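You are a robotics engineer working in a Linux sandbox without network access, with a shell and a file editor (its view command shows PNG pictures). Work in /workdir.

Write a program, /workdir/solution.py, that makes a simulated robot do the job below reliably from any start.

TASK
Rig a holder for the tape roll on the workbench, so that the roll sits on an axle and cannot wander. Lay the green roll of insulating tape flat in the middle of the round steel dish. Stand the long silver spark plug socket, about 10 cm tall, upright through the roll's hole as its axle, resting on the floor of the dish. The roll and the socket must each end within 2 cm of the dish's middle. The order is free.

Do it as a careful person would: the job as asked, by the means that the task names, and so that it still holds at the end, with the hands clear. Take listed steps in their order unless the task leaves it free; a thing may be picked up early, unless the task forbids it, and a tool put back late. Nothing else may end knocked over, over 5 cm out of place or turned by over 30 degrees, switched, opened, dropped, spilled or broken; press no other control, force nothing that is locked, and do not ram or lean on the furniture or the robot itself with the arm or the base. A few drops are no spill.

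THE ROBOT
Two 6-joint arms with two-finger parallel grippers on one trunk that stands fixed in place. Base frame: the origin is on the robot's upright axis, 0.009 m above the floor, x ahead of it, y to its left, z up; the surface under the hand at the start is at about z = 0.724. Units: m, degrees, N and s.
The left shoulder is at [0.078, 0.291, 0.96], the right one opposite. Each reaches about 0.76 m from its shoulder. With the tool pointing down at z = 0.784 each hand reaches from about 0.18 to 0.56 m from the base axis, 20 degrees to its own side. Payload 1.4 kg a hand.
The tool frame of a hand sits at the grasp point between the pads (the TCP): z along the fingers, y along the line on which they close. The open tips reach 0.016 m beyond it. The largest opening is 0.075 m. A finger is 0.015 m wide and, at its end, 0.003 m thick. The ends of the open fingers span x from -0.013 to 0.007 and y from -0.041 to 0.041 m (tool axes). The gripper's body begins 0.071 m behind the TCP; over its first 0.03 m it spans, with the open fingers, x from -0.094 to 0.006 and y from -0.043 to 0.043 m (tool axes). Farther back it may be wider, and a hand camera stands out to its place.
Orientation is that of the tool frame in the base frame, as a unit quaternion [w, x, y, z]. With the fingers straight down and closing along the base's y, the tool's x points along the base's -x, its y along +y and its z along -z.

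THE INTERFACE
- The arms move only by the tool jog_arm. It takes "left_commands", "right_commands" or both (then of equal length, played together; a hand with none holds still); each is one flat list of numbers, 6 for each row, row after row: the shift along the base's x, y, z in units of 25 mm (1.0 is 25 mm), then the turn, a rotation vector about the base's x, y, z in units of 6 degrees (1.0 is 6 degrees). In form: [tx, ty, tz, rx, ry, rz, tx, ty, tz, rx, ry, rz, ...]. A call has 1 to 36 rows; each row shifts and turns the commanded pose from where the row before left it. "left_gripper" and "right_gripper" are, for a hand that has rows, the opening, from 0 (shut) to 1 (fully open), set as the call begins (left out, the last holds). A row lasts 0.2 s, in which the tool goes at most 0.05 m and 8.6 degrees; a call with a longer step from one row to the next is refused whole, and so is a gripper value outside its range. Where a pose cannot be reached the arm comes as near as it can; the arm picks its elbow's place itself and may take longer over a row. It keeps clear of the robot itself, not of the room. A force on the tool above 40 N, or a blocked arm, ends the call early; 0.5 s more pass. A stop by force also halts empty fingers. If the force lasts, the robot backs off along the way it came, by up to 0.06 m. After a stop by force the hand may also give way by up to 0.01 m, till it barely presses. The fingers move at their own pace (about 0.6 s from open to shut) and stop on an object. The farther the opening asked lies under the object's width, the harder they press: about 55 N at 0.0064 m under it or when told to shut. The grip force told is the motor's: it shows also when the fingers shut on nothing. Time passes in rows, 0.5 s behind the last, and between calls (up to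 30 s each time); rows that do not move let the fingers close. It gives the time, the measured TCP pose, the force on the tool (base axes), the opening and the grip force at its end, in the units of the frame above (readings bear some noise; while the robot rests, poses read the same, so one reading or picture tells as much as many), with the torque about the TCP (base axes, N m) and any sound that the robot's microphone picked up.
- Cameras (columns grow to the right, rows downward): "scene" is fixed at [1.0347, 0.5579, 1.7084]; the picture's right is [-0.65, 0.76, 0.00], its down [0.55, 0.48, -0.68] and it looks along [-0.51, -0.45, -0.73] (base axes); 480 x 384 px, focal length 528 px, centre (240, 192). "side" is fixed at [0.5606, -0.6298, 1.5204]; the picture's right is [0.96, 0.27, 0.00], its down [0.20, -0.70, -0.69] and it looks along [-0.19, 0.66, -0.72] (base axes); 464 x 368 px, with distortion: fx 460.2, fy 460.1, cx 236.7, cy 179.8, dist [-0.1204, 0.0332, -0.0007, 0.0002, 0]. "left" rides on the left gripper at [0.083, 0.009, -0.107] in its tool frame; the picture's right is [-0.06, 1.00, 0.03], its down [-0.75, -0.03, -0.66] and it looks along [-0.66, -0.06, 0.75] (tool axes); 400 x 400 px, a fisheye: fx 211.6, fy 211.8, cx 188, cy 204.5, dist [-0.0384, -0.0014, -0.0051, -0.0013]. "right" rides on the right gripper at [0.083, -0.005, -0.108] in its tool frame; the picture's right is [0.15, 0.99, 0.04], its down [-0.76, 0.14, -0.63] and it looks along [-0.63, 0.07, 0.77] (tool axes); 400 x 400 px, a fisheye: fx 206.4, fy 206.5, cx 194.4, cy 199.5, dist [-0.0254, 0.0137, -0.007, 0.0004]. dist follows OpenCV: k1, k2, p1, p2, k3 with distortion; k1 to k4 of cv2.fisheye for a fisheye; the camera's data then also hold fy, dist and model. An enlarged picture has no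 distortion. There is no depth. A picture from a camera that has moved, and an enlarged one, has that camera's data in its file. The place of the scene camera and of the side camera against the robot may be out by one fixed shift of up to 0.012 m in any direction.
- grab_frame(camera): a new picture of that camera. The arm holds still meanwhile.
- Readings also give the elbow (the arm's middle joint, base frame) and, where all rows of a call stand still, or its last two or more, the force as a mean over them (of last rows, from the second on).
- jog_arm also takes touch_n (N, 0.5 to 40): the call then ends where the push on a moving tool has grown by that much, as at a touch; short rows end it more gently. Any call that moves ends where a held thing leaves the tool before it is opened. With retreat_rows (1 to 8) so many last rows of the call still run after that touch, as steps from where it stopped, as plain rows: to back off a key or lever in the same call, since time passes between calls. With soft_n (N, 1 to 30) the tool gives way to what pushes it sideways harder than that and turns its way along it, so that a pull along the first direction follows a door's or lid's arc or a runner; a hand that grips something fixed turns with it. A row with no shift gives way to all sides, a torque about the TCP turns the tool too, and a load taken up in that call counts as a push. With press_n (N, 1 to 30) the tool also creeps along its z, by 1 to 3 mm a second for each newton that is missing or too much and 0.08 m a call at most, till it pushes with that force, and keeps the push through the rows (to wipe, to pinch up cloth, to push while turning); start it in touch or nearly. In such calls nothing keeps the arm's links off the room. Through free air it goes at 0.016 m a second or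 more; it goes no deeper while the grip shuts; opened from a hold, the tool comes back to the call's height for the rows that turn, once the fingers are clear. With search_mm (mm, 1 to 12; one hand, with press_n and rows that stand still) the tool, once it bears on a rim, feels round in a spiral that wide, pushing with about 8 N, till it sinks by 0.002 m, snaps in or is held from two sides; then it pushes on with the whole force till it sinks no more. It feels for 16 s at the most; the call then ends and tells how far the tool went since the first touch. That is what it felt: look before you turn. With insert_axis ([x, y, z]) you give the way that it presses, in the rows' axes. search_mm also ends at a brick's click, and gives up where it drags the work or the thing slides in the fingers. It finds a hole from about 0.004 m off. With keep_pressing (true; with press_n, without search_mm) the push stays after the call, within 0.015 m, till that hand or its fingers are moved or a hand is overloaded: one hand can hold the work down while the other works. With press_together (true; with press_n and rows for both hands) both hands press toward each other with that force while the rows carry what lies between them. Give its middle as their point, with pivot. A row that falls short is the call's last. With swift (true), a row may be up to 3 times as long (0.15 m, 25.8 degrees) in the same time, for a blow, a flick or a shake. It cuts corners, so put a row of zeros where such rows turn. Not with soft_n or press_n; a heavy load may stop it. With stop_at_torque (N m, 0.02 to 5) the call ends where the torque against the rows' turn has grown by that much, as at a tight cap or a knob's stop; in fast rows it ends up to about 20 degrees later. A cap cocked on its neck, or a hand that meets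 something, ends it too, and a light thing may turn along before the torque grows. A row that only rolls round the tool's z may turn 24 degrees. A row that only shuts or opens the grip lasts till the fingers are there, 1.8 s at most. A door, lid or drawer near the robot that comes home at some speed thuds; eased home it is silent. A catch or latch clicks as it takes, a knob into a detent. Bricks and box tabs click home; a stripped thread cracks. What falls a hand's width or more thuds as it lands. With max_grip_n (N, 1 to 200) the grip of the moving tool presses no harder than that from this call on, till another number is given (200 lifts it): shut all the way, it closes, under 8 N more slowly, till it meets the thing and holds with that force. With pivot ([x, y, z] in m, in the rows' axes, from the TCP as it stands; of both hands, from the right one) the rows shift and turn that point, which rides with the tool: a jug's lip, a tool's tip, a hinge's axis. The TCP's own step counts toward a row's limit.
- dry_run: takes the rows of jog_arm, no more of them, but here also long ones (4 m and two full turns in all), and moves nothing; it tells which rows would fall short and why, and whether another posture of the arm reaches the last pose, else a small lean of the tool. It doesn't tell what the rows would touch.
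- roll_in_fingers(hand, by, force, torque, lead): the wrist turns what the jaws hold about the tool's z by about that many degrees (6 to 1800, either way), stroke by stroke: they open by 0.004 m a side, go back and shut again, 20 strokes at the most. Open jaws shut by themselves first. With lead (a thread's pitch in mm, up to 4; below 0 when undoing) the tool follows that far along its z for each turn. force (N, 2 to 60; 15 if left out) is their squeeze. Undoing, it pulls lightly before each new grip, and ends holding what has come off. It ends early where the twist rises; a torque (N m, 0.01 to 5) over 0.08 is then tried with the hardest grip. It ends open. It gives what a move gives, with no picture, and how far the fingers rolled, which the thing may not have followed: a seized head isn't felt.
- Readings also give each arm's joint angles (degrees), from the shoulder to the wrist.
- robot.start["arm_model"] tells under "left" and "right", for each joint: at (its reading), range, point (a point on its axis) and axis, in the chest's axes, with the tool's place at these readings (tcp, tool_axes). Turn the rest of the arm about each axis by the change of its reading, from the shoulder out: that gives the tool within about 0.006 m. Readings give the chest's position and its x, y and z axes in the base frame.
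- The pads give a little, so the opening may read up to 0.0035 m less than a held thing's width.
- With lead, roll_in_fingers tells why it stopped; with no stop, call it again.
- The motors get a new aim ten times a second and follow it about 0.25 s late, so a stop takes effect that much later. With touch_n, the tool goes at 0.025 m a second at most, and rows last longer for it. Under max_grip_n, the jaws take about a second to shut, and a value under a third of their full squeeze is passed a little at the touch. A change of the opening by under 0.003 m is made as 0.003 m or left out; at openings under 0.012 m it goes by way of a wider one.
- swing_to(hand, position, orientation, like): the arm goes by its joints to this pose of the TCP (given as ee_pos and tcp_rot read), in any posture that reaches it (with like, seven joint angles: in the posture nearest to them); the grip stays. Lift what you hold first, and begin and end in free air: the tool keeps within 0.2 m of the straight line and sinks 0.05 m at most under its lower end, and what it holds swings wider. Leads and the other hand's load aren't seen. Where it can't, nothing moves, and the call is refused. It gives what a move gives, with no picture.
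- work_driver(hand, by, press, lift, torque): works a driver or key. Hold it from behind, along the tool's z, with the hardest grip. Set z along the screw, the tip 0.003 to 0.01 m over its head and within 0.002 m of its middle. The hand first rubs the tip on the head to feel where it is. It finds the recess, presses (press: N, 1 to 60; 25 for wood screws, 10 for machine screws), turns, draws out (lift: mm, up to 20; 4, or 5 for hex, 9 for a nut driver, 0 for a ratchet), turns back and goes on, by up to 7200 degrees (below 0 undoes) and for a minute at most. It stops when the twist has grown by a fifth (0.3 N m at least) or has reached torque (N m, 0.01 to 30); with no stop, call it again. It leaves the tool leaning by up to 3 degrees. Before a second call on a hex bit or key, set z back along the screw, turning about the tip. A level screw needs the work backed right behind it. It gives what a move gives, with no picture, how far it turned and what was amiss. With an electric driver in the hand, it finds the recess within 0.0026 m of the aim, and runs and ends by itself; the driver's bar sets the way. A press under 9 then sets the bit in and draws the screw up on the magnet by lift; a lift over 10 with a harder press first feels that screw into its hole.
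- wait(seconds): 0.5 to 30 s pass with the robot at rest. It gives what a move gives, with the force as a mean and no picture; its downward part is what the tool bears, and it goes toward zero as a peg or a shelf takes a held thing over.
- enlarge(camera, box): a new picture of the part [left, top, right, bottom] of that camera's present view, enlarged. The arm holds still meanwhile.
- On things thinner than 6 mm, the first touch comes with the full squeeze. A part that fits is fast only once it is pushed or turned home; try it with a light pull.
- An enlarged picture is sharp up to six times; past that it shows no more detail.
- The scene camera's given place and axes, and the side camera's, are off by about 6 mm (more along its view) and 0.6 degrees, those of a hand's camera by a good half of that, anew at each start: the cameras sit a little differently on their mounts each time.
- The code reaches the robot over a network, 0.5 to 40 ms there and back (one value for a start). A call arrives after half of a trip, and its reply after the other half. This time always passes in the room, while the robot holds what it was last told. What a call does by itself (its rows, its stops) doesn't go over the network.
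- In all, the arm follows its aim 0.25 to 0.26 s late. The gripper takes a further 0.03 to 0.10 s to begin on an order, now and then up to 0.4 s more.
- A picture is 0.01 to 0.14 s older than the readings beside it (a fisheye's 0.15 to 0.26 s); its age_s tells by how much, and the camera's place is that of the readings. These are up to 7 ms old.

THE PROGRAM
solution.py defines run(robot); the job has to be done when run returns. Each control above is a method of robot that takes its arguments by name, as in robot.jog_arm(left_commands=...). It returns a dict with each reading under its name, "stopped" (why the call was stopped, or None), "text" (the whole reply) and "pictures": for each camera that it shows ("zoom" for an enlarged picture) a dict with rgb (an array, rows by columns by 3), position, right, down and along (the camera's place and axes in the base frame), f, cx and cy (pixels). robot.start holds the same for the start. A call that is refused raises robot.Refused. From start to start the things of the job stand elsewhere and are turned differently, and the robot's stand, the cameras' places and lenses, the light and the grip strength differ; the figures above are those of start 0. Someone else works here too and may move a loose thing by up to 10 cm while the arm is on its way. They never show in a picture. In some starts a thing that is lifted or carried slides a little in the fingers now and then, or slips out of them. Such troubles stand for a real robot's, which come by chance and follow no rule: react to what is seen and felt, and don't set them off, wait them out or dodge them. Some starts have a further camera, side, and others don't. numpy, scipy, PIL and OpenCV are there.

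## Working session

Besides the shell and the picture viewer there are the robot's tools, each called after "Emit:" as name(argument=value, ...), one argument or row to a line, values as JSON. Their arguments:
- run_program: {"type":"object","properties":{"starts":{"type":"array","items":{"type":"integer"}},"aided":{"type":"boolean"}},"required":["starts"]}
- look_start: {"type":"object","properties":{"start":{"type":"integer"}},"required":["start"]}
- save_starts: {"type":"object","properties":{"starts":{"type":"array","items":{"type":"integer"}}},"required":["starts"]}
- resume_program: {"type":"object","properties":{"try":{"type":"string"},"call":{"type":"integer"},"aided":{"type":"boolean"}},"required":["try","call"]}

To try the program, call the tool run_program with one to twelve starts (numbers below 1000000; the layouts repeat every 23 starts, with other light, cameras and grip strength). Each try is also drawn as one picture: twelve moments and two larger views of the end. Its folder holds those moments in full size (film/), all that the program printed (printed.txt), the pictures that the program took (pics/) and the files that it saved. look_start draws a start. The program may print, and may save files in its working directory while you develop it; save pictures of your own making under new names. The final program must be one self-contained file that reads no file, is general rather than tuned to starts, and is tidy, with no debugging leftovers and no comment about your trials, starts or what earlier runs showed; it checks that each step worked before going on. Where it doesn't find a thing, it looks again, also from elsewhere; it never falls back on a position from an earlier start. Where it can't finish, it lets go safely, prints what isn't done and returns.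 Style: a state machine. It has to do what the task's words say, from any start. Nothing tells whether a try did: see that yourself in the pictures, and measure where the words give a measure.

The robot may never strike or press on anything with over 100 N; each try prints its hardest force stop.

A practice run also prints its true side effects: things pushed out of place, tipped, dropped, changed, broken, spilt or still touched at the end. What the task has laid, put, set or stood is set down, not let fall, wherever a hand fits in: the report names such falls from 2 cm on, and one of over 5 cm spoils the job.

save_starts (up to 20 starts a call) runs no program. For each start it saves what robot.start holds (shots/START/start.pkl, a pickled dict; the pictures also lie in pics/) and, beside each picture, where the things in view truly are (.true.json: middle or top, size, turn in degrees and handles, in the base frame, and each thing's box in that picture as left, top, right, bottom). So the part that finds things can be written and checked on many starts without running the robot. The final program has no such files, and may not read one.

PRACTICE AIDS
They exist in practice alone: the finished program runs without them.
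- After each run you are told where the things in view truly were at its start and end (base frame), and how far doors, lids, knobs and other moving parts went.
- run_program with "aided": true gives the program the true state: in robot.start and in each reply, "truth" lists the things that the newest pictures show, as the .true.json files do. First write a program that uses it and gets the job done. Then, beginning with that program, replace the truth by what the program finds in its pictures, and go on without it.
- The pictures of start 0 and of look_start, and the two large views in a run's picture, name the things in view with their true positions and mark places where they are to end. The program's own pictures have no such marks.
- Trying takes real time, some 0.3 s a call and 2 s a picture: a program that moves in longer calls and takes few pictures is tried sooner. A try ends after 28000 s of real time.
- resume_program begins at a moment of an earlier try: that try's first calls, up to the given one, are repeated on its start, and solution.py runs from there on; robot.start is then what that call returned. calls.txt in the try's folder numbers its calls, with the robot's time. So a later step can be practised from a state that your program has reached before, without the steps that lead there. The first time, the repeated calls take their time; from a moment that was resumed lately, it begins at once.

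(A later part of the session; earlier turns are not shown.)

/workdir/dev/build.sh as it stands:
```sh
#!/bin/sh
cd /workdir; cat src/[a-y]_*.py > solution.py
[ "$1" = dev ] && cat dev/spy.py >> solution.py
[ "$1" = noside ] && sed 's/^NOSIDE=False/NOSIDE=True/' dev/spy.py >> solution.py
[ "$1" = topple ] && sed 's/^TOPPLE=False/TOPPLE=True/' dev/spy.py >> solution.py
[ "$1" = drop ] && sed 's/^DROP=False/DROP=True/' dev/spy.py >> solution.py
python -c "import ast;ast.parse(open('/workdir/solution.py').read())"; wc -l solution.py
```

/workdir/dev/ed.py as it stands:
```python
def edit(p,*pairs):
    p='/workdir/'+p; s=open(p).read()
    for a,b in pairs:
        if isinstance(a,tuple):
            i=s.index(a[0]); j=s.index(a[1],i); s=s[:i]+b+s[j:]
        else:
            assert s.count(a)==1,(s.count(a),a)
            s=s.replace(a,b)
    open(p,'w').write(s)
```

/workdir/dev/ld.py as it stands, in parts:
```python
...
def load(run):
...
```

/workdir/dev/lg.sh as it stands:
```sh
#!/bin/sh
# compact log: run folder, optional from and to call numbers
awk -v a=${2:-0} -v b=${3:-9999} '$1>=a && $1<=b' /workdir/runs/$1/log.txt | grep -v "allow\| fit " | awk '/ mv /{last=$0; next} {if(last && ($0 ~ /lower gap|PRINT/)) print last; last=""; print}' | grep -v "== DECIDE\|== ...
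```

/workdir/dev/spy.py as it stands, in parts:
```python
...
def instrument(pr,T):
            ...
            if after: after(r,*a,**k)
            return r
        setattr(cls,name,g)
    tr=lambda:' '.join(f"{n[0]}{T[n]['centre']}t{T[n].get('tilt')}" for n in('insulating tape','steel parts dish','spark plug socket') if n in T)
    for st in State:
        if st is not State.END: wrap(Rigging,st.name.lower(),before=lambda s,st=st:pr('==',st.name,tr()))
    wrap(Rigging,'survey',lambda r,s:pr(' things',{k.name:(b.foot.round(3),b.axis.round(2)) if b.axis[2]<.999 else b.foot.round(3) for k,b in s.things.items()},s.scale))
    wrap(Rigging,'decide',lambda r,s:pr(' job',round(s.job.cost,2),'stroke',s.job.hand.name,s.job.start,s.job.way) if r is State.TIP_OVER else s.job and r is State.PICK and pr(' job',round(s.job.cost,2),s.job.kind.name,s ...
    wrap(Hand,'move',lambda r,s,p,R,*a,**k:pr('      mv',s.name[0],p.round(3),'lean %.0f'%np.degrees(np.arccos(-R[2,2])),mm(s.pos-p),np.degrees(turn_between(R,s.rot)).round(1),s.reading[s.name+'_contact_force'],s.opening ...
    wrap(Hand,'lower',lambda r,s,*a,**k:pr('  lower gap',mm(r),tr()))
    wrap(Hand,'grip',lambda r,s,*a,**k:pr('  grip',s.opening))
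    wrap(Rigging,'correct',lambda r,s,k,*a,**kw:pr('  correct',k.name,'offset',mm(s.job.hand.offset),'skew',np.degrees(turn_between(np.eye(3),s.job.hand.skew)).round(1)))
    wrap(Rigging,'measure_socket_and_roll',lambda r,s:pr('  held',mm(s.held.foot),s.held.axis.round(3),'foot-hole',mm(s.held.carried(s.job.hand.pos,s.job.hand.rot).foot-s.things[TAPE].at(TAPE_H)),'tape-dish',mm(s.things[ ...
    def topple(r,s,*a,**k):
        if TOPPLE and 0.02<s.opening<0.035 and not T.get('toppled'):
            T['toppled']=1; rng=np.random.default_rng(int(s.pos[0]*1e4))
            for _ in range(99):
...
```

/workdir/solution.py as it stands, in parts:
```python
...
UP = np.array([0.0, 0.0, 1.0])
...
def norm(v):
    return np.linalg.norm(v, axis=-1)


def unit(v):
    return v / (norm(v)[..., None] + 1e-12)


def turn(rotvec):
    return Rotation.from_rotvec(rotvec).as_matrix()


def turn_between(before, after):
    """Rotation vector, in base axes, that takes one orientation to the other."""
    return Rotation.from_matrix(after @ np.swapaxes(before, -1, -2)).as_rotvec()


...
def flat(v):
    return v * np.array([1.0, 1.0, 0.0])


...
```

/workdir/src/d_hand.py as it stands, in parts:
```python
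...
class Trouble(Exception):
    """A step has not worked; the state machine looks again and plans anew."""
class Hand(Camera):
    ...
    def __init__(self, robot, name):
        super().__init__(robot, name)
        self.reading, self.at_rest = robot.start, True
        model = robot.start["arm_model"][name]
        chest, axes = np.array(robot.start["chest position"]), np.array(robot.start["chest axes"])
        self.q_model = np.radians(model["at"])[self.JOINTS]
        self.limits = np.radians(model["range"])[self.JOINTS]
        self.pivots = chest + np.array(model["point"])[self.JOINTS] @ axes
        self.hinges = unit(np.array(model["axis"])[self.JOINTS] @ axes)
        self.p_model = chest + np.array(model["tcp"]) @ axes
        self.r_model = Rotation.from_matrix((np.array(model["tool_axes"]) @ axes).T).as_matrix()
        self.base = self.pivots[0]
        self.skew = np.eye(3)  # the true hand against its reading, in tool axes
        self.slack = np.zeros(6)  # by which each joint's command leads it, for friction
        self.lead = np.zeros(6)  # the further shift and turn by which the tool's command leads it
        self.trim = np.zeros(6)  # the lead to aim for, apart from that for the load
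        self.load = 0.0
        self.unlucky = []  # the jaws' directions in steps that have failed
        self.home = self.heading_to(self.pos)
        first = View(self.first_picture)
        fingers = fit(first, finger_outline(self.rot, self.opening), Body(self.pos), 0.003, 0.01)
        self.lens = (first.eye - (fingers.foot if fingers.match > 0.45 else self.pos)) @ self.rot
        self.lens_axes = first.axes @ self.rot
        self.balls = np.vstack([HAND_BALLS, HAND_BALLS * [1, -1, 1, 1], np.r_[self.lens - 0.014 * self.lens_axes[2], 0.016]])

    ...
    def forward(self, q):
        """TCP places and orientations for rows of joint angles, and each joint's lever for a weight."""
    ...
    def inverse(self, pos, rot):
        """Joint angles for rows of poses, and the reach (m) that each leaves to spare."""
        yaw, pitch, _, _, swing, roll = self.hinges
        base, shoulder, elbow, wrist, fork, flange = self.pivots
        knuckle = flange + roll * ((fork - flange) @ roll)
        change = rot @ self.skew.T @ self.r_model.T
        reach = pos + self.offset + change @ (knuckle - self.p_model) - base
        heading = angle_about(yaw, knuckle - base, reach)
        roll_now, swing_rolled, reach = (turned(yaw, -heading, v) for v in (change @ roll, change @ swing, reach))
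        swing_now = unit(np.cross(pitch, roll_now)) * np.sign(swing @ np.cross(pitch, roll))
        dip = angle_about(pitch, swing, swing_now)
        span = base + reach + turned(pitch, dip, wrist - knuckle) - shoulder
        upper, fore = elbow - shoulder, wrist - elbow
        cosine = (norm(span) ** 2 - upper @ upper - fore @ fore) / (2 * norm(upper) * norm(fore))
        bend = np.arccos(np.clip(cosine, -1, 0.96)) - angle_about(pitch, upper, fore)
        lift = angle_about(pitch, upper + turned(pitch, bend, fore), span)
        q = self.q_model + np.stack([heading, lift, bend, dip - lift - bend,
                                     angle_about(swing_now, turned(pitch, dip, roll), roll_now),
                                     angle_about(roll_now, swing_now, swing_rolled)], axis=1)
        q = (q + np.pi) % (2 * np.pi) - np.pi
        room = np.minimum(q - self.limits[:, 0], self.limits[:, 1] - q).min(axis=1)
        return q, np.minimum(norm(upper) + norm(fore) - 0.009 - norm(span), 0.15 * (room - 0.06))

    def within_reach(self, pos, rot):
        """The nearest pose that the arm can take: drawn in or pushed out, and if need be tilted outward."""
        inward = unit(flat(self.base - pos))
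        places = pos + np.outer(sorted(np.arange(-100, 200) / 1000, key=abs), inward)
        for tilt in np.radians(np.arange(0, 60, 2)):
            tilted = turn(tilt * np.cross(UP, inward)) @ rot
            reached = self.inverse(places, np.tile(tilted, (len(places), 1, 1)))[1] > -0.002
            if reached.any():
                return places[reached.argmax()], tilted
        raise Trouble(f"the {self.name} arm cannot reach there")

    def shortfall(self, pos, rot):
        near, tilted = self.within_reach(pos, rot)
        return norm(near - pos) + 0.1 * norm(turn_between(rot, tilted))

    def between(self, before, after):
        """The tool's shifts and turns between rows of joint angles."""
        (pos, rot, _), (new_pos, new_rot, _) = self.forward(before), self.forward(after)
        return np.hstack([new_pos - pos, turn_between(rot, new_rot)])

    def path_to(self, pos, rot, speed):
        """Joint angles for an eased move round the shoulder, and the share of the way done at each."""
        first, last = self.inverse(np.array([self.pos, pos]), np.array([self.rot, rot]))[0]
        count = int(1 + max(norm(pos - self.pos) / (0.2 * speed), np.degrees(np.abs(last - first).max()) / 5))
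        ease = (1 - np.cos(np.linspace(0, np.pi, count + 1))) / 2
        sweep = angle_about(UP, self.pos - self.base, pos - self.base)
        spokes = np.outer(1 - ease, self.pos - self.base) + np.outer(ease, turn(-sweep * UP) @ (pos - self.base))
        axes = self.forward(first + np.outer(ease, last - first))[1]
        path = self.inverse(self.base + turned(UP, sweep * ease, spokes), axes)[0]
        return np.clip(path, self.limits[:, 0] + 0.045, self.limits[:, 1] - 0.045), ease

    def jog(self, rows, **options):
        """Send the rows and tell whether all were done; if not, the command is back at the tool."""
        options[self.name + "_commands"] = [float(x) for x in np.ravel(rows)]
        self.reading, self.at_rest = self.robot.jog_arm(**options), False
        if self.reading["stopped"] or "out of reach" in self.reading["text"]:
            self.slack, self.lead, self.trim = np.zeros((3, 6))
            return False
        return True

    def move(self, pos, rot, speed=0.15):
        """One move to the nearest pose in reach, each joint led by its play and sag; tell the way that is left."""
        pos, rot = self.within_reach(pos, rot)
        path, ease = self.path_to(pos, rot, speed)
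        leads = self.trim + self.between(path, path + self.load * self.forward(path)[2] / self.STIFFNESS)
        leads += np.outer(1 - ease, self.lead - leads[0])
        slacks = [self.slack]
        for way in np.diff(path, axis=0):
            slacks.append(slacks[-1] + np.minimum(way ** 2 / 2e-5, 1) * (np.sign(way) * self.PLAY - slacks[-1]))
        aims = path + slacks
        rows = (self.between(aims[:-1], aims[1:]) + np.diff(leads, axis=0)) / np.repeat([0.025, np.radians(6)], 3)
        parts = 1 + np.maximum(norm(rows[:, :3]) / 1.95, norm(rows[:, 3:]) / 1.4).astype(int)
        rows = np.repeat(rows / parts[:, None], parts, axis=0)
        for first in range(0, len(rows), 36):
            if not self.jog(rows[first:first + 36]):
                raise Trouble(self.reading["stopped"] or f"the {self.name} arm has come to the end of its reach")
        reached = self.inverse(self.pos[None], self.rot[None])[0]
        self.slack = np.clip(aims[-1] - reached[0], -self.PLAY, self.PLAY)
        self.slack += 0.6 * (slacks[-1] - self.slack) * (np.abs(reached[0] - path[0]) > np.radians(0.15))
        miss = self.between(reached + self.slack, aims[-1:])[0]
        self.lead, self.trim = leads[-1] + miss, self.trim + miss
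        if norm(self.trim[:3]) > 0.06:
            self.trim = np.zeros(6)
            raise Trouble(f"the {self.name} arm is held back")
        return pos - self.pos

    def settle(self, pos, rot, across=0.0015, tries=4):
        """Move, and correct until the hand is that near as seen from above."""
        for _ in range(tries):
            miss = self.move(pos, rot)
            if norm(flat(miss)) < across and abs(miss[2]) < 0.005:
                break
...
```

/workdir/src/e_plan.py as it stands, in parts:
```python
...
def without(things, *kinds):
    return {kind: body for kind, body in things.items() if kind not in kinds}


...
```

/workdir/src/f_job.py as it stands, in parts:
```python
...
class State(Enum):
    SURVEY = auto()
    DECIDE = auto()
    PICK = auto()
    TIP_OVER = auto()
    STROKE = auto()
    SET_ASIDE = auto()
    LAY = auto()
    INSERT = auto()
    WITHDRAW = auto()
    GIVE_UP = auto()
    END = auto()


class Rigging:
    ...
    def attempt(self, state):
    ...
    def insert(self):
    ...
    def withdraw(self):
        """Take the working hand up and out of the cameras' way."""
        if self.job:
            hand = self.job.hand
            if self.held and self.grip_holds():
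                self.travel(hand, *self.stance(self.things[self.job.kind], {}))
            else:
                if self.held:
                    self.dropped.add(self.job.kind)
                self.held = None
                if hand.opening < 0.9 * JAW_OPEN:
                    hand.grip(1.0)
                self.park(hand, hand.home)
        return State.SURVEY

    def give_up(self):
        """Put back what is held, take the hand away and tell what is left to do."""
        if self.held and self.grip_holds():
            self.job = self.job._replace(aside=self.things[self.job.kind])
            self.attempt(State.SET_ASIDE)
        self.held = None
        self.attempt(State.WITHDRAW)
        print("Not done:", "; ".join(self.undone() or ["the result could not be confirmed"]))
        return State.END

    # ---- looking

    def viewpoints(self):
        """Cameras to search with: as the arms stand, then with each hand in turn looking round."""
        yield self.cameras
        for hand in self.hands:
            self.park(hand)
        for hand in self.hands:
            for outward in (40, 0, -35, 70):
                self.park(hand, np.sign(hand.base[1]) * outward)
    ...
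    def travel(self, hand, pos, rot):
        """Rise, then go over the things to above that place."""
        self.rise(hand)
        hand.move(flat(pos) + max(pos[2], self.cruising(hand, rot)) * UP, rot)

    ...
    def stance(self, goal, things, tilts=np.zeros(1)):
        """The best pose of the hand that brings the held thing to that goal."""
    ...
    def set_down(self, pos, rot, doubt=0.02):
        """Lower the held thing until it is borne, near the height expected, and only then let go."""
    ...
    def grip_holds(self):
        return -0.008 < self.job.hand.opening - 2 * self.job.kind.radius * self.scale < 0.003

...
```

Emit:
run_program(
  starts=[32,42,45,62],
  aided=true,
)

```text
start 32: the program ran to its end; ended at 186 s after 191 calls; force stops 0; side effects: none; picture: runs/030_start32/film.png
truly, at the start (base frame, m): insulating tape middle [0.391, -0.116, 0.788], turned 135.0 degrees; steel parts dish middle [0.686, 0.07, 0.8], turned 177.0 degrees; spark plug socket middle [0.475, 0.048, 0.828], turned -102.0 degrees; ratchet middle [0.314, -0.452, 0.794], turned -92.0 degrees; socket middle [0.397, -0.469, 0.793], turned -176.0 degrees; extension bar middle [0.222, -0.599, 0.788], turned 176.0 degrees; new spark plug middle [0.151, -0.677, 0.791], turned -84.0 degrees; spark plug carton middle [0.159, -0.676, 0.787], turned -174.0 degrees; funnel middle [0.253, -0.784, 0.84], turned -97.0 degrees; wire brush middle [0.048, -0.69, 0.798], turned -135.0 degrees; new air filter middle [0.093, -0.773, 0.788], turned -145.0 degrees; motor oil bottle middle [0.372, -0.857, 0.893], turned -147.0 degrees
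truly, at the end (base frame, m): insulating tape middle [0.688, 0.072, 0.802], turned 172.0 degrees; steel parts dish middle [0.686, 0.07, 0.8], turned 177.0 degrees; spark plug socket middle [0.69, 0.072, 0.842], turned 106.0 degrees; ratchet middle [0.314, -0.452, 0.794], turned -92.0 degrees; socket middle [0.397, -0.469, 0.793], turned -176.0 degrees; extension bar middle [0.222, -0.599, 0.788], turned 176.0 degrees; new spark plug middle [0.151, -0.677, 0.791], turned -84.0 degrees; spark plug carton middle [0.159, -0.676, 0.787], turned -174.0 degrees; funnel middle [0.253, -0.784, 0.84], turned -97.0 degrees; lid middle [0.372, -0.857, 1.0], turned -147.0 degrees; wire brush middle [0.048, -0.69, 0.798], turned -135.0 degrees; motor oil bottle middle [0.372, -0.857, 0.893], turned -147.0 degrees; new air filter middle [0.093, -0.773, 0.788], turned -145.0 degrees; spare jack stand release lever middle [0.168, -0.887, 0.958], turned to -0.0 degrees (shut 0.0, open 48.0)
truly, parts that move: spare jack stand release lever turns from 0 (shut) to 48 (open) degrees: -0 at the start, -0 to -0 on the way, -0 at the end
PICK: toppled on purpose
Done: the roll lies in the middle of the dish and the socket stands through it.

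start 42: the program ran to its end; ended at 401 s after 287 calls; force stops 0; side effects: socket tipped; socket on the floor; socket was dropped, not set down; picture: runs/030_start42/film.png
truly, at the start (base frame, m): insulating tape middle [0.736, -0.28, 0.797], turned 141.0 degrees; steel parts dish middle [0.598, 0.136, 0.809], turned 88.0 degrees; spark plug socket middle [0.533, -0.179, 0.837], turned -91.0 degrees
truly, at the end (base frame, m): insulating tape middle [0.602, 0.139, 0.812], turned 155.0 degrees; steel parts dish middle [0.598, 0.136, 0.809], turned 88.0 degrees; spark plug socket middle [0.324, -0.666, 0.013], turned -167.0 degrees
PICK: toppled on purpose
PICK: stopped in row 6 (right hand): the held thing left the tool; the commanded pose is now the measured one
SET_ASIDE: the right arm has come to the end of its reach
WITHDRAW: the right arm has come to the end of its reach
SET_ASIDE: the right arm has come to the end of its reach
WITHDRAW: the right arm has come to the end of its reach
SET_ASIDE: the right arm has come to the end of its reach
WITHDRAW: the right arm has come to the end of its reach
SET_ASIDE: the right arm has come to the end of its reach
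WITHDRAW: the right arm has come to the end of its reach
SET_ASIDE: the right arm has come to the end of its reach
WITHDRAW: the right arm has come to the end of its reach
SET_ASIDE: the right arm has come to the end of its reach
SET_ASIDE: the right arm has come to the end of its reach
WITHDRAW: the right arm has come to the end of its reach
SET_ASIDE: the right arm has come to the end of its reach
SET_ASIDE: the right arm has come to the end of its reach
WITHDRAW: the right arm has come to the end of its reach
SET_ASIDE: the right arm has come to the end of its reach
SET_ASIDE: the right arm has come to the end of its reach
SET_ASIDE: the right arm has come to the end of its reach
Not done: the socket is not stood through it there

start 45: the program ran to its end; ended at 199 s after 203 calls; force stops 0; side effects: none; picture: runs/030_start45/film.png
truly, at the start (base frame, m): insulating tape middle [0.411, -0.159, 0.732], turned 154.0 degrees; steel parts dish middle [0.621, 0.133, 0.743], turned -145.0 degrees; spark plug socket middle [0.525, -0.018, 0.769], turned -73.0 degrees; socket middle [0.348, -0.402, 0.736], turned -130.0 degrees; ratchet middle [0.251, -0.381, 0.739], turned -103.0 degrees; extension bar middle [0.279, -0.525, 0.732], turned 174.0 degrees
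truly, at the end (base frame, m): insulating tape middle [0.625, 0.135, 0.745], turned -170.0 degrees; steel parts dish middle [0.621, 0.133, 0.743], turned -145.0 degrees; spark plug socket middle [0.623, 0.134, 0.782], turned -46.0 degrees; ratchet middle [0.251, -0.381, 0.739], turned -103.0 degrees; extension bar middle [0.279, -0.525, 0.732], turned 174.0 degrees; socket middle [0.348, -0.402, 0.736], turned -130.0 degrees; new spark plug middle [0.082, -0.545, 0.735], turned -107.0 degrees; spark plug carton middle [0.09, -0.547, 0.732], turned 163.0 degrees; funnel middle [0.225, -0.687, 0.779], turned -147.0 degrees; lid middle [0.33, -0.799, 0.93], turned -95.0 degrees; spare jack stand release lever middle [0.127, -0.78, 0.891], turned to -0.0 degrees (shut 0.0, open 48.0); new air filter middle [0.059, -0.672, 0.748], turned -146.0 degrees; motor oil bottle middle [0.33, -0.799, 0.83], turned -95.0 degrees; spare jack stand post middle [0.137, -0.818, 0.917], slid to -0.0 (shut 0.0, open 0.127); wire brush middle [0.017, -0.593, 0.743], turned -136.0 degrees; spare jack stand middle [0.138, -0.819, 0.841], turned -132.0 degrees
truly, parts that move: spare jack stand release lever turns from 0 (shut) to 48 (open) degrees: -0 at the start, -0 to -0 on the way, -0 at the end; spare jack stand post slides from 0 (shut) to 127 (open) mm: -0 at the start, -0 to -0 on the way, -0 at the end
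PICK: toppled on purpose
Done: the roll lies in the middle of the dish and the socket stands through it.

start 62: the program ran to its end; ended at 236 s after 229 calls; force stops 0; side effects: none; picture: runs/030_start62/film.png
truly, at the start (base frame, m): insulating tape middle [0.502, -0.232, 0.752], turned -147.0 degrees; steel parts dish middle [0.517, 0.195, 0.763], turned -61.0 degrees; spark plug socket middle [0.38, 0.028, 0.789], turned 2.0 degrees; ratchet middle [0.525, -0.501, 0.758], turned -92.0 degrees; socket middle [0.634, -0.426, 0.756], turned -44.0 degrees
truly, at the end (base frame, m): insulating tape middle [0.518, 0.196, 0.765], turned -106.0 degrees; steel parts dish middle [0.517, 0.195, 0.763], turned -61.0 degrees; spark plug socket middle [0.522, 0.196, 0.802], turned 44.0 degrees; ratchet middle [0.525, -0.501, 0.758], turned -92.0 degrees; socket middle [0.634, -0.426, 0.756], turned -44.0 degrees; extension bar middle [0.639, -0.562, 0.751], turned -131.0 degrees
truly, parts that move: jack stand release lever turns from 0 (shut) to 48 (open) degrees: -0 at the start, -0 to -0 on the way, -0 at the end; jack stand post slides from 0 (shut) to 127 (open) mm: 25.1 at the start, 25.1 to 25.1 on the way, 25.1 at the end
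PICK: toppled on purpose
Done: the roll lies in the middle of the dish and the socket stands through it.
```

```bash
cd /workdir && grep -v " fit \|allow\|== DEC\|things" runs/030_start42/log.txt | grep -m1 -B30 -A12 "out of reach" | grep -v "SURVEY" | awk '/ mv /{n++; if(n>4 && n<14) next} {print}' | cut -c1-215; echo ...; dev/lg.sh 030_start42 | tail -8; python - <<'E'
import pickle,re,numpy as np
np.set_printoptions(precision=2,suppress=True,linewidth=200)
st,rec=pickle.load(open(f'runs/030_start42/rec.pkl','rb'))
n=0
for i,(m,k,r) in enumerate(rec,1):
    if m=='jog_arm' and 'out of reach' in r['text'] and n<5: n+=1; print(i,len(k['right_commands'])//6,r['right_joint angles'],r['right_ee_pos'])
E
```

```text
 21       mv r [ 0.65  -0.29   0.943] lean 30 [-7.6  0.6 -1.6] [-0.   0.2  0. ] [7.8, 0.4, 0.1] 0.0749 trim [-1. -0.  3.] [-0. -0. -0.]
 22       mv r [ 0.742 -0.281  0.94 ] lean 52 [-1.  -0.1  4.2] [-0.  -0.6  0.3] [-15.8, 0.2, -3.4] 0.0749 trim [ 0. -0. -0.] [ 0.  0. -0.]
 25       mv r [ 0.742 -0.281  0.857] lean 52 [ 1.5 -1.   7.3] [-0.  -0.7 -0.2] [-3.8, -0.3, 2.1] 0.0749 trim [-1. -0. -8.] [ 0.  1. -0.]
 27   correct tape roll offset [-10.9   0.9  25. ] skew [ 1.4  5.4 -0.8]
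 28       mv r [ 0.742 -0.281  0.837] lean 52 [ -4.7  -0.  -17.1] [0.2 1.5 0.1] [9.8, 0.3, -1.8] 0.0749 trim [ 3. -0.  8.] [-0. -1. -0.]
 36   lower gap -2.2 i[0.736, -0.28, 0.797]t0 s[0.598, 0.136, 0.809]t0 s[0.533, -0.179, 0.837]t0
 37   grip 0.0623
 38 == SET_ASIDE i[0.73, -0.28, 0.932]t1 s[0.598, 0.136, 0.809]t0 s[0.533, -0.179, 0.837]t0
 39       mv r [ 0.578 -0.025  0.94 ] lean 52 [ 1.2 -0.2  2.5] [ 0.4  0.3 -0.1] [1.3, 0.5, 0.5] 0.0623 trim [1. 0. 4.] [-0. -1.  0.]
 42       mv r [ 0.578 -0.025  0.841] lean 52 [-2.2  2.   0.8] [ 0.1 -0.3  0.3] [0.0, -0.5, 2.5] 0.0623 trim [ 2. -1.  2.] [-0. -0. -0.]
 43       mv r [ 0.576 -0.026  0.835] lean 52 [-1.  -1.5 -1.9] [-0.2  0.3  0.2] [-0.4, 0.3, 2.2] 0.0623 trim [ 3. -0.  3.] [-0. -1. -0.]
 44       mv r [ 0.576 -0.026  0.826] lean 52 [ 0.3 -0.   0.5] [ 0.2  0.1 -0. ] [-0.4, 0.0, 2.2] 0.0623 trim [ 3. -1.  3.] [-0. -1. -0.]
 45       mv r [ 0.576 -0.026  0.819] lean 52 [-0.9 -0.1  0.8] [ 0.1 -0.3  0. ] [0.1, 0.3, 1.1] 0.0623 trim [ 3. -0.  1.] [-1. -0. -0.]
 46       mv r [ 0.576 -0.026  0.813] lean 52 [-0.6 -0.2 -1.2] [-0.2  0.3  0.1] [-6.2, -3.6, 1.3] 0.0623 trim [ 4. -0.  2.] [-0. -1. -0.]
 47       mv r [ 0.576 -0.026  0.805] lean 52 [1.2 1.7 2. ] [ 0.3 -0.6  0.1] [0.8, 0.5, 1.0] 0.0623 trim [ 3. -1.  1.] [-1. -0. -0.]
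 48       mv r [ 0.576 -0.026  0.8  ] lean 52 [-0.9 -0.7 -1.1] [-0.3  0.1 -0.3] [-1.9, -1.3, 1.2] 0.0623 trim [3. 0. 1.] [-0. -0. -0.]
 49       mv r [ 0.576 -0.026  0.792] lean 52 [0.4 0.1 2.6] [ 0.  -0.1  0.1] [-4.1, -1.1, 3.2] 0.0623 trim [ 3.  0. -1.] [-0. -0. -0.]
 50       mv r [ 0.576 -0.026  0.788] lean 52 [3.6 2.  7.4] [ 0.8 -1.2  0.2] [-4.2, -1.1, 3.6] 0.0623 trim [ 0. -2. -7.] [-1.  1. -0.]
 51       mv r [ 0.576 -0.026  0.788] lean 52 [3.2 2.6 6.6] [ 0.8 -1.1  0.2] [-2.1, -1.0, 4.4] 0.0623 trim [ -3.  -5. -14.] [-2.  2. -0.]
 52       mv r [ 0.576 -0.026  0.788] lean 52 [3.2 2.5 6.5] [ 0.7 -1.1  0.1] [-3.7, -1.8, 5.6] 0.0623 trim [ -7.  -7. -20.] [-3.  3. -1.]
 52   lower gap 38.0 i[0.577, -0.026, 0.798]t1 s[0.598, 0.136, 0.809]t0 s[0.533, -0.179, 0.837]t0
 53   !! None {'right hand out of reach, approached as far as the arm can': "row 1 (row 1: the arm can't take that pose from this posture; short by 0.0 m and 5.0 degrees)"}
 53   grip 0.0749
 53 == WITHDRAW i[0.578, -0.026, 0.797]t0 s[0.598, 0.136, 0.809]t0 s[0.533, -0.179, 0.837]t0
 54       mv r [ 0.581 -0.022  0.943] lean 54 [-15.7  -9.3 -35.3] [-0.6  1.   0.2] [-0.3, 0.4, -3.2] 0.0749 trim [16.  8. 39.] [ 1. -1. -0.]
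 55       mv r [ 0.565 -0.032  0.94 ] lean 53 [0.  0.1 4.7] [ 0.3 -0.6 -0.1] [-0.3, -0.6, -3.0] 0.0749 trim [16.  8. 37.] [ 1. -1. -0.]
 56       mv r [ 0.264 -0.491  1.032] lean 20 [ 2.9 -0.1  6.3] [-1.1 -1.   0.1] [-2.0, 1.1, -3.5] 0.0749 trim [13.  8. 33.] [ 1. -0. -0.]
 60  job 0.19 tape roll left None
 60 == PICK i[0.578, -0.026, 0.797]t0 s[0.598, 0.136, 0.809]t0 s[0.533, -0.179, 0.837]t0
 61       mv l [ 0.595 -0.027  0.941] lean 35 [-40.5  24.7   1.8] [ 0.1  0.  -0. ] [-6.5, 5.1, -2.2] 0.0749 trim [-0.  0. -4.] [ 0.  0. -0.]
 65   correct tape roll offset [-16.1  -7.5  14.3] skew [-2.8  2.7  2. ]
 66       mv l [0.57  0.006 0.944] lean 32 [-7.9  7.  -9.2] [0.5 1.2 0. ] [10.9, -7.9, 2.4] 0.0749 trim [-1. -2.  5.] [-0. -1. -0.]
 67       mv l [ 0.589 -0.026  0.941] lean 44 [-2.1 -1.1  1.9] [-0.1  0.1  0.1] [3.0, -1.2, -0.1] 0.0749 trim [ 1. -1.  4.] [-0. -1. -0.]
...
283 == GIVE_UP i[0.602, 0.139, 0.812]t0 s[0.598, 0.136, 0.809]t0 s[0.538, -0.187, 0.831]t44
283 == SET_ASIDE i[0.602, 0.139, 0.812]t0 s[0.598, 0.136, 0.809]t0 s[0.538, -0.187, 0.831]t44
284   !! None {'right hand out of reach, approached as far as the arm can': 'row 7 (row 7: joint 4 at its end (1 is at the shoulder); short by 0.008 m and 0.0 degrees)'}
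284 PRINT SET_ASIDE: the right arm has come to the end of its reach
285   !! None {'heard': 'thud'}
285   grip 0.0749
287       mv r [ 0.264 -0.491  1.032] lean 20 [-10.7  -2.8   4.7] [-2.5  0.5  0.4] [2.6, -0.5, 1.4] 0.0749 trim [10.  4. -9.] [ 2. -1. -0.]
287 PRINT Not done: the socket is not stood through it there
53 7 [28.2, 44.8, 0.0, 99.9, -24.1, 88.6, 0.9] [0.57, -0.0214, 0.8221]
205 1 [18.2, 57.6, 0.0, 49.8, 83.1, 122.9, 111.6] [0.5216, -0.2071, 0.8509]
206 10 [19.9, 21.2, 0.0, 85.9, 86.3, 122.9, 113.4] [0.3893, -0.2405, 0.9584]
216 1 [18.3, 57.1, 0.0, 48.6, 83.1, 122.7, 111.5] [0.5271, -0.2034, 0.8594]
217 9 [19.8, 28.4, 0.0, 77.4, 85.7, 122.8, 113.3] [0.4248, -0.2279, 0.9488]
```

```bash
cd /workdir && python - <<'E'
import sys; sys.path.insert(0,'dev')
from ed import edit
edit('src/d_hand.py',
(("        self.lead = np.zeros(6)  # the further","        self.load = 0.0"),'''        self.lead = np.zeros(6)  # shift and turn by which the tool's command leads it, for a load or a push
'''),
(("    def within_reach(","    def shortfall"),'''    def within_reach(self, pos, rot):
        """The nearest pose that the arm can take: drawn in, pushed out or tilted outward."""
        inward = unit(flat(self.base - pos))
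        shifts, tilts = (grid.ravel() for grid in np.meshgrid(np.arange(-50, 100) / 500, np.radians(np.arange(0, 60, 2))))
        places, axes = pos + np.outer(shifts, inward), turn(np.outer(tilts, np.cross(UP, inward))) @ rot
        beyond = np.maximum(-0.002 - self.inverse(places, axes)[1], 0)
        best = np.argmin(np.abs(shifts) + 0.4 * tilts + 100 * beyond)
        return places[best], axes[best]

'''),
("0.15 * (room - 0.06))","0.17 * (room - 0.1))"),
("        return np.clip(path, self.limits[:, 0] + 0.045, self.limits[:, 1] - 0.045), ease\n",
"""        path[1:] = np.clip(path[1:], self.limits[:, 0] + 0.085, self.limits[:, 1] - 0.085)
        return path, ease
"""),
(("    def jog(self, rows, **options):","# ---"),"") if False else ("    def jog(self, rows, **options):","    def jog(self, rows, **options):"))
s=open('src/d_hand.py').read()
i=s.index("    def jog(self, rows")
s=s[:i]+'''    def jog(self, rows, **options):
        """Send the rows, and tell whether the arm could reach them all."""
        options[self.name + "_commands"] = [float(x) for x in np.ravel(rows)]
        self.reading, self.at_rest = self.robot.jog_arm(**options), False
        if self.reading["stopped"]:
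            self.slack, self.lead = np.zeros((2, 6))
            raise Trouble(self.reading["stopped"])
        return "out of reach" not in self.reading["text"]

    def move(self, pos, rot, speed=0.15):
        """One move to the nearest pose in reach, each joint led by its play and sag; tell the shift and turn left."""
        pos, rot = self.within_reach(pos, rot)
        path, ease = self.path_to(pos, rot, speed)
        leads = self.between(path, path + self.load * self.forward(path)[2] / self.STIFFNESS)
        leads += np.outer(1 - ease, self.lead - leads[0])
        slacks = [self.slack]
        for way in np.diff(path, axis=0):
            slacks.append(slacks[-1] + np.minimum(way ** 2 / 2e-5, 1) * (np.sign(way) * self.PLAY - slacks[-1]))
        aims = path + slacks
        rows = (self.between(aims[:-1], aims[1:]) + np.diff(leads, axis=0)) / np.repeat([0.025, np.radians(6)], 3)
        parts = 1 + np.maximum(norm(rows[:, :3]) / 1.95, norm(rows[:, 3:]) / 1.4).astype(int)
        rows = np.repeat(rows / parts[:, None], parts, axis=0)
        for first in range(0, len(rows), 36):
            if not self.jog(rows[first:first + 36]):
                break
        reached = self.inverse(self.pos[None], self.rot[None])[0][0]
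        self.lead, self.slack = leads[-1], np.clip(aims[-1] - reached, -self.PLAY, self.PLAY)
        self.slack += 0.6 * (slacks[-1] - self.slack) * (np.abs(reached - path[0]) > np.radians(0.15))
        if norm(pos - self.pos) > 0.05:
            raise Trouble(f"the {self.name} arm has stopped short")
        return np.r_[pos - self.pos, turn_between(self.rot, rot)]

    def settle(self, pos, rot, across=0.0015, tries=4):
        """Move, and correct until the hand is that near as seen from above."""
        for _ in range(tries):
            miss = self.move(pos, rot)
            if norm(miss[:2]) < across and abs(miss[2]) < 0.005:
                break

    def lower(self, pos, rot):
        """Go down in short steps until there or until something bears the hand; tell the height that is left."""
        stalls, push = 0, np.zeros(6)
        for _ in range(40):
            gap = self.pos[2] - pos[2]
            if gap < 0.001 or stalls == (2 if gap < 0.035 else 3):
                break
            miss = self.move(pos + UP * max(gap - 0.007, -0.001), rot)
            push = (push + miss) * (miss[2] < -0.002)
            stalls = stalls + 1 if self.pos[2] - pos[2] > gap - 0.0012 else 0
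        self.lead = self.lead + push * (stalls > 0)
        return self.pos[2] - pos[2]

    def grip(self, opening, load=0.0, **options):
        """Open or shut the jaws, and from now on reckon with that load."""
        self.load = load
        self.jog(np.zeros((7, 6)), **{self.name + "_gripper": opening}, **options)


'''
open('src/d_hand.py','w').write(s)
edit('src/f_job.py',
("    GIVE_UP = auto()\n","    GIVE_UP = auto()\n    PUT_BACK = auto()\n"),
(("        if self.held and self.grip_holds():\n            self.job = self.job._replace","        self.attempt(State.WITHDRAW)"),'''        for _ in range(3):
            if self.held and self.grip_holds():
                self.attempt(State.PUT_BACK)
'''),
('''    # ---- looking
''','''    def put_back(self):
        """Lower the held thing where it was taken up."""
        pos, rot = self.stance(self.things[self.job.kind], without(self.things, self.job.kind))
        self.travel(self.job.hand, pos, rot)
        self.set_down(pos, rot, doubt=0.1)
        return State.WITHDRAW

    # ---- looking
'''))
edit('dev/spy.py',(",'trim',mm(s.trim[:3]).round(0),np.degrees(s.trim[3:]).round(0)",""))
E
tail -c 120 dev/src_bak1/d_hand.py | od -c | tail -3; head -3 src/e_plan.py; sh dev/build.sh topple; grep -n "trim" solution.py
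```

```text
0000140       o   p   e   n   i   n   g   }   ,       *   *   o   p   t
0000160   i   o   n   s   )  \n  \n  \n
0000170
# ---------------------------------------------------------------- choosing arm, lean and heading

SHELF = np.array([0.18, 0.425, 0.865])  # front, half width and top of the shelf that bears the arms
1530 solution.py
```

Emit:
run_program(
  starts=[42,28,33,35,47],
  aided=true,
)

```text
start 42: the program ran to its end; ended at 375 s after 361 calls; force stops 0; side effects: none; picture: runs/031_start42/film.png
truly, at the start (base frame, m): insulating tape middle [0.736, -0.28, 0.797], turned 141.0 degrees; steel parts dish middle [0.598, 0.136, 0.809], turned 88.0 degrees; spark plug socket middle [0.533, -0.179, 0.837], turned -91.0 degrees
truly, at the end (base frame, m): insulating tape middle [0.599, 0.14, 0.812], turned -110.0 degrees; steel parts dish middle [0.598, 0.136, 0.809], turned 88.0 degrees; spark plug socket middle [0.6, 0.138, 0.851], turned -114.0 degrees
PICK: stopped in row 7 (left hand): the held thing left the tool; the commanded pose is now the measured one
PICK: the tape roll is not where it was
PICK: toppled on purpose
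PICK: stopped in row 5 (left hand): the held thing left the tool; the commanded pose is now the measured one
Done: the roll lies in the middle of the dish and the socket stands through it.

start 28: the program ran to its end; ended at 164 s after 193 calls; force stops 0; side effects: none; picture: runs/031_start28/film.png
truly, at the start (base frame, m): insulating tape middle [0.369, -0.039, 0.79], turned 84.0 degrees; steel parts dish middle [0.57, 0.074, 0.802], turned -131.0 degrees; spark plug socket middle [0.428, 0.064, 0.83], turned 107.0 degrees; ratchet middle [0.285, -0.349, 0.798], turned -153.0 degrees; socket middle [0.41, -0.368, 0.795], turned -101.0 degrees; extension bar middle [0.285, -0.445, 0.79], turned -137.0 degrees
truly, at the end (base frame, m): insulating tape middle [0.573, 0.075, 0.805], turned 82.0 degrees; steel parts dish middle [0.57, 0.074, 0.802], turned -131.0 degrees; spark plug socket middle [0.576, 0.073, 0.845], turned 40.0 degrees; extension bar middle [0.285, -0.445, 0.79], turned -137.0 degrees; ratchet middle [0.285, -0.349, 0.798], turned -153.0 degrees; new spark plug middle [0.183, -0.572, 0.793], turned -81.0 degrees; spark plug carton middle [0.191, -0.57, 0.789], turned -171.0 degrees; socket middle [0.41, -0.368, 0.795], turned -101.0 degrees; funnel middle [0.287, -0.685, 0.847], turned -98.0 degrees; wire brush middle [0.093, -0.548, 0.802], turned -142.0 degrees; spare jack stand release lever middle [0.218, -0.784, 0.962], turned to -0.0 degrees (shut 0.0, open 48.0); spare jack stand post middle [0.233, -0.823, 0.99], slid to -0.0 (shut 0.0, open 0.137); new air filter middle [0.078, -0.66, 0.791], turned -138.0 degrees; motor oil bottle middle [0.416, -0.778, 0.896], turned 160.0 degrees; spare jack stand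 middle [0.234, -0.824, 0.908], turned -126.0 degrees
truly, parts that move: spare jack stand release lever turns from 0 (shut) to 48 (open) degrees: -0 at the start, -0 to -0 on the way, -0 at the end; spare jack stand post slides from 0 (shut) to 137 (open) mm: -0 at the start, -0 to -0 on the way, -0 at the end
PICK: toppled on purpose
Done: the roll lies in the middle of the dish and the socket stands through it.

start 33: the program ran to its end; ended at 234 s after 256 calls; force stops 0; side effects: none; picture: runs/031_start33/film.png
truly, at the start (base frame, m): insulating tape middle [0.703, -0.047, 0.807], turned 46.0 degrees; steel parts dish middle [0.564, 0.153, 0.819], turned 9.0 degrees; spark plug socket middle [0.412, 0.109, 0.848], turned -66.0 degrees; ratchet middle [0.629, -0.376, 0.813], turned -37.0 degrees; socket middle [0.732, -0.272, 0.812], turned -140.0 degrees; extension bar middle [0.761, -0.409, 0.807], turned -108.0 degrees
truly, at the end (base frame, m): insulating tape middle [0.564, 0.155, 0.822], turned 66.0 degrees; steel parts dish middle [0.564, 0.153, 0.819], turned 9.0 degrees; spark plug socket middle [0.566, 0.154, 0.863], turned 129.0 degrees
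PICK: toppled on purpose
Done: the roll lies in the middle of the dish and the socket stands through it.

start 35: the program ran to its end; ended at 367 s after 345 calls; force stops 0; side effects: none; picture: runs/031_start35/film.png
truly, at the start (base frame, m): insulating tape middle [0.544, 0.054, 0.828], turned 16.0 degrees; steel parts dish middle [0.485, 0.489, 0.841], turned -85.0 degrees; spark plug socket middle [0.536, 0.271, 0.87], turned 122.0 degrees; ratchet middle [0.592, -0.172, 0.836], turned -132.0 degrees; new spark plug middle [0.689, -0.423, 0.831], turned -1.0 degrees; spark plug carton middle [0.689, -0.414, 0.828], turned -91.0 degrees; wire brush middle [0.604, -0.52, 0.838], turned -91.0 degrees; extension bar middle [0.754, -0.242, 0.828], turned -77.0 degrees; socket middle [0.716, -0.12, 0.833], turned -50.0 degrees; new air filter middle [0.699, -0.549, 0.846], turned -101.0 degrees; plastic tub middle [0.802, 0.276, 0.864], turned -131.0 degrees; funnel middle [0.808, -0.425, 0.888], turned -136.0 degrees
truly, at the end (base frame, m): insulating tape middle [0.485, 0.488, 0.843], turned -88.0 degrees; steel parts dish middle [0.486, 0.489, 0.841], turned -86.0 degrees; spark plug socket middle [0.489, 0.489, 0.885], turned 161.0 degrees; wire brush middle [0.604, -0.52, 0.838], turned -91.0 degrees
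PICK: the hand's camera does not find the tape roll
PICK: toppled on purpose
PICK: the fingers did not get down round the socket
PICK: the fingers did not get down round the socket
PICK: the fingers did not get down round the socket
PICK: the fingers did not get down round the socket
Done: the roll lies in the middle of the dish and the socket stands through it.

start 47: the program ran to its end; ended at 596 s after 489 calls; force stops 0; side effects: socket tipped; picture: runs/031_start47/film.png
truly, at the start (base frame, m): insulating tape middle [0.533, -0.176, 0.717], turned -145.0 degrees; steel parts dish middle [0.713, 0.066, 0.728], turned -94.0 degrees; spark plug socket middle [0.567, 0.029, 0.753], turned -10.0 degrees; ratchet middle [0.355, -0.395, 0.724], turned -132.0 degrees; new spark plug middle [0.283, -0.579, 0.72], turned -47.0 degrees; spark plug carton middle [0.289, -0.573, 0.717], turned -137.0 degrees; wire brush middle [0.163, -0.592, 0.729], turned -138.0 degrees; extension bar middle [0.428, -0.519, 0.717], turned -162.0 degrees; socket middle [0.453, -0.422, 0.722], turned -104.0 degrees; funnel middle [0.377, -0.702, 0.766], turned -130.0 degrees; spare jack stand release lever middle [0.296, -0.813, 0.872], turned to -0.0 degrees (shut 0.0, open 48.0); lid middle [0.505, -0.743, 0.91], turned -101.0 degrees; new air filter middle [0.222, -0.751, 0.718], turned -106.0 degrees; motor oil bottle middle [0.505, -0.743, 0.813], turned -101.0 degrees; spare jack stand middle [0.312, -0.85, 0.823], turned -125.0 degrees
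truly, at the end (base frame, m): insulating tape middle [0.715, 0.067, 0.73], turned -122.0 degrees; steel parts dish middle [0.714, 0.066, 0.728], turned -94.0 degrees; spark plug socket middle [0.629, 0.061, 0.721], turned 156.0 degrees; new spark plug middle [0.283, -0.579, 0.72], turned -47.0 degrees; spark plug carton middle [0.289, -0.573, 0.717], turned -137.0 degrees; wire brush middle [0.163, -0.592, 0.729], turned -138.0 degrees; ratchet middle [0.355, -0.395, 0.724], turned -132.0 degrees; extension bar middle [0.428, -0.519, 0.717], turned -162.0 degrees; funnel middle [0.377, -0.702, 0.766], turned -130.0 degrees; spare jack stand release lever middle [0.296, -0.813, 0.872], turned to -0.0 degrees (shut 0.0, open 48.0); socket middle [0.453, -0.422, 0.722], turned -104.0 degrees; new air filter middle [0.222, -0.751, 0.718], turned -106.0 degrees; spare jack stand post middle [0.311, -0.849, 0.897], slid to -0.0 (shut 0.0, open 0.123); lid middle [0.505, -0.743, 0.91], turned -101.0 degrees; spare jack stand middle [0.312, -0.85, 0.823], turned -125.0 degrees; motor oil bottle middle [0.505, -0.743, 0.813], turned -101.0 degrees
truly, parts that move: spare jack stand release lever turns from 0 (shut) to 48 (open) degrees: -0 at the start, -0 to -0 on the way, -0 at the end; spare jack stand post slides from 0 (shut) to 123 (open) mm: -0 at the start, -0 to -0 on the way, -0 at the end
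PICK: toppled on purpose
PICK: the socket is out of this grasp's reach
PICK: the socket is out of this grasp's reach
PICK: the socket is out of this grasp's reach
PICK: the socket is out of this grasp's reach
PICK: the socket is out of this grasp's reach
PICK: the socket is out of this grasp's reach
PICK: the socket is out of this grasp's reach
PICK: the socket is out of this grasp's reach
PICK: the socket is out of this grasp's reach
PICK: the socket is out of this grasp's reach
PICK: the socket is out of this grasp's reach
PICK: the socket is out of this grasp's reach
PICK: the socket is out of this grasp's reach
PICK: the socket is out of this grasp's reach
PICK: the socket is out of this grasp's reach
PICK: the socket is out of this grasp's reach
PICK: the socket is out of this grasp's reach
PICK: the socket is out of this grasp's reach
PICK: the socket is out of this grasp's reach
Not done: the socket is not stood through it there
```

```bash
cd /workdir && cat dev/build.sh && ls src dev && wc -l src/*.py
```

```text
#!/bin/sh
cd /workdir; cat src/[a-y]_*.py > solution.py
[ "$1" = dev ] && cat dev/spy.py >> solution.py
[ "$1" = noside ] && sed 's/^NOSIDE=False/NOSIDE=True/' dev/spy.py >> solution.py
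[ "$1" = topple ] && sed 's/^TOPPLE=False/TOPPLE=True/' dev/spy.py >> solution.py
[ "$1" = drop ] && sed 's/^DROP=False/DROP=True/' dev/spy.py >> solution.py
python -c "import ast;ast.parse(open('/workdir/solution.py').read())"; wc -l solution.py
dev:
aided1.py
aided2.py
bl.py
build.sh
c1.py
c2.py
cam.py
common.py
ed.py
exp5.py
explib.py
fits.py
fr.py
k1.py
k2.py
kin.py
l0.py
l1.py
l2.py
l3.py
l4.py
l5.py
ld.py
lg.sh
lib.py
lying.pkl
m0.png
m1.png
m2.png
m3.png
m4.png
m5.png
mont.py
o1.py
o2.py
p1.py
pic.py
reach.py
replay.py
rp.py
sh.py
spy.py
src_bak1
t.png
t1.py
t2.py
t3.py
t4.py
t5.py
t6.py
t7.py
tile.py
v1.py
v2.py
w1.py

src:
a_geom.py
b_view.py
c_find.py
d_hand.py
e_plan.py
f_job.py
   75 src/a_geom.py
  268 src/b_view.py
  277 src/c_find.py
  202 src/d_hand.py
  172 src/e_plan.py
  451 src/f_job.py
 1445 total
```

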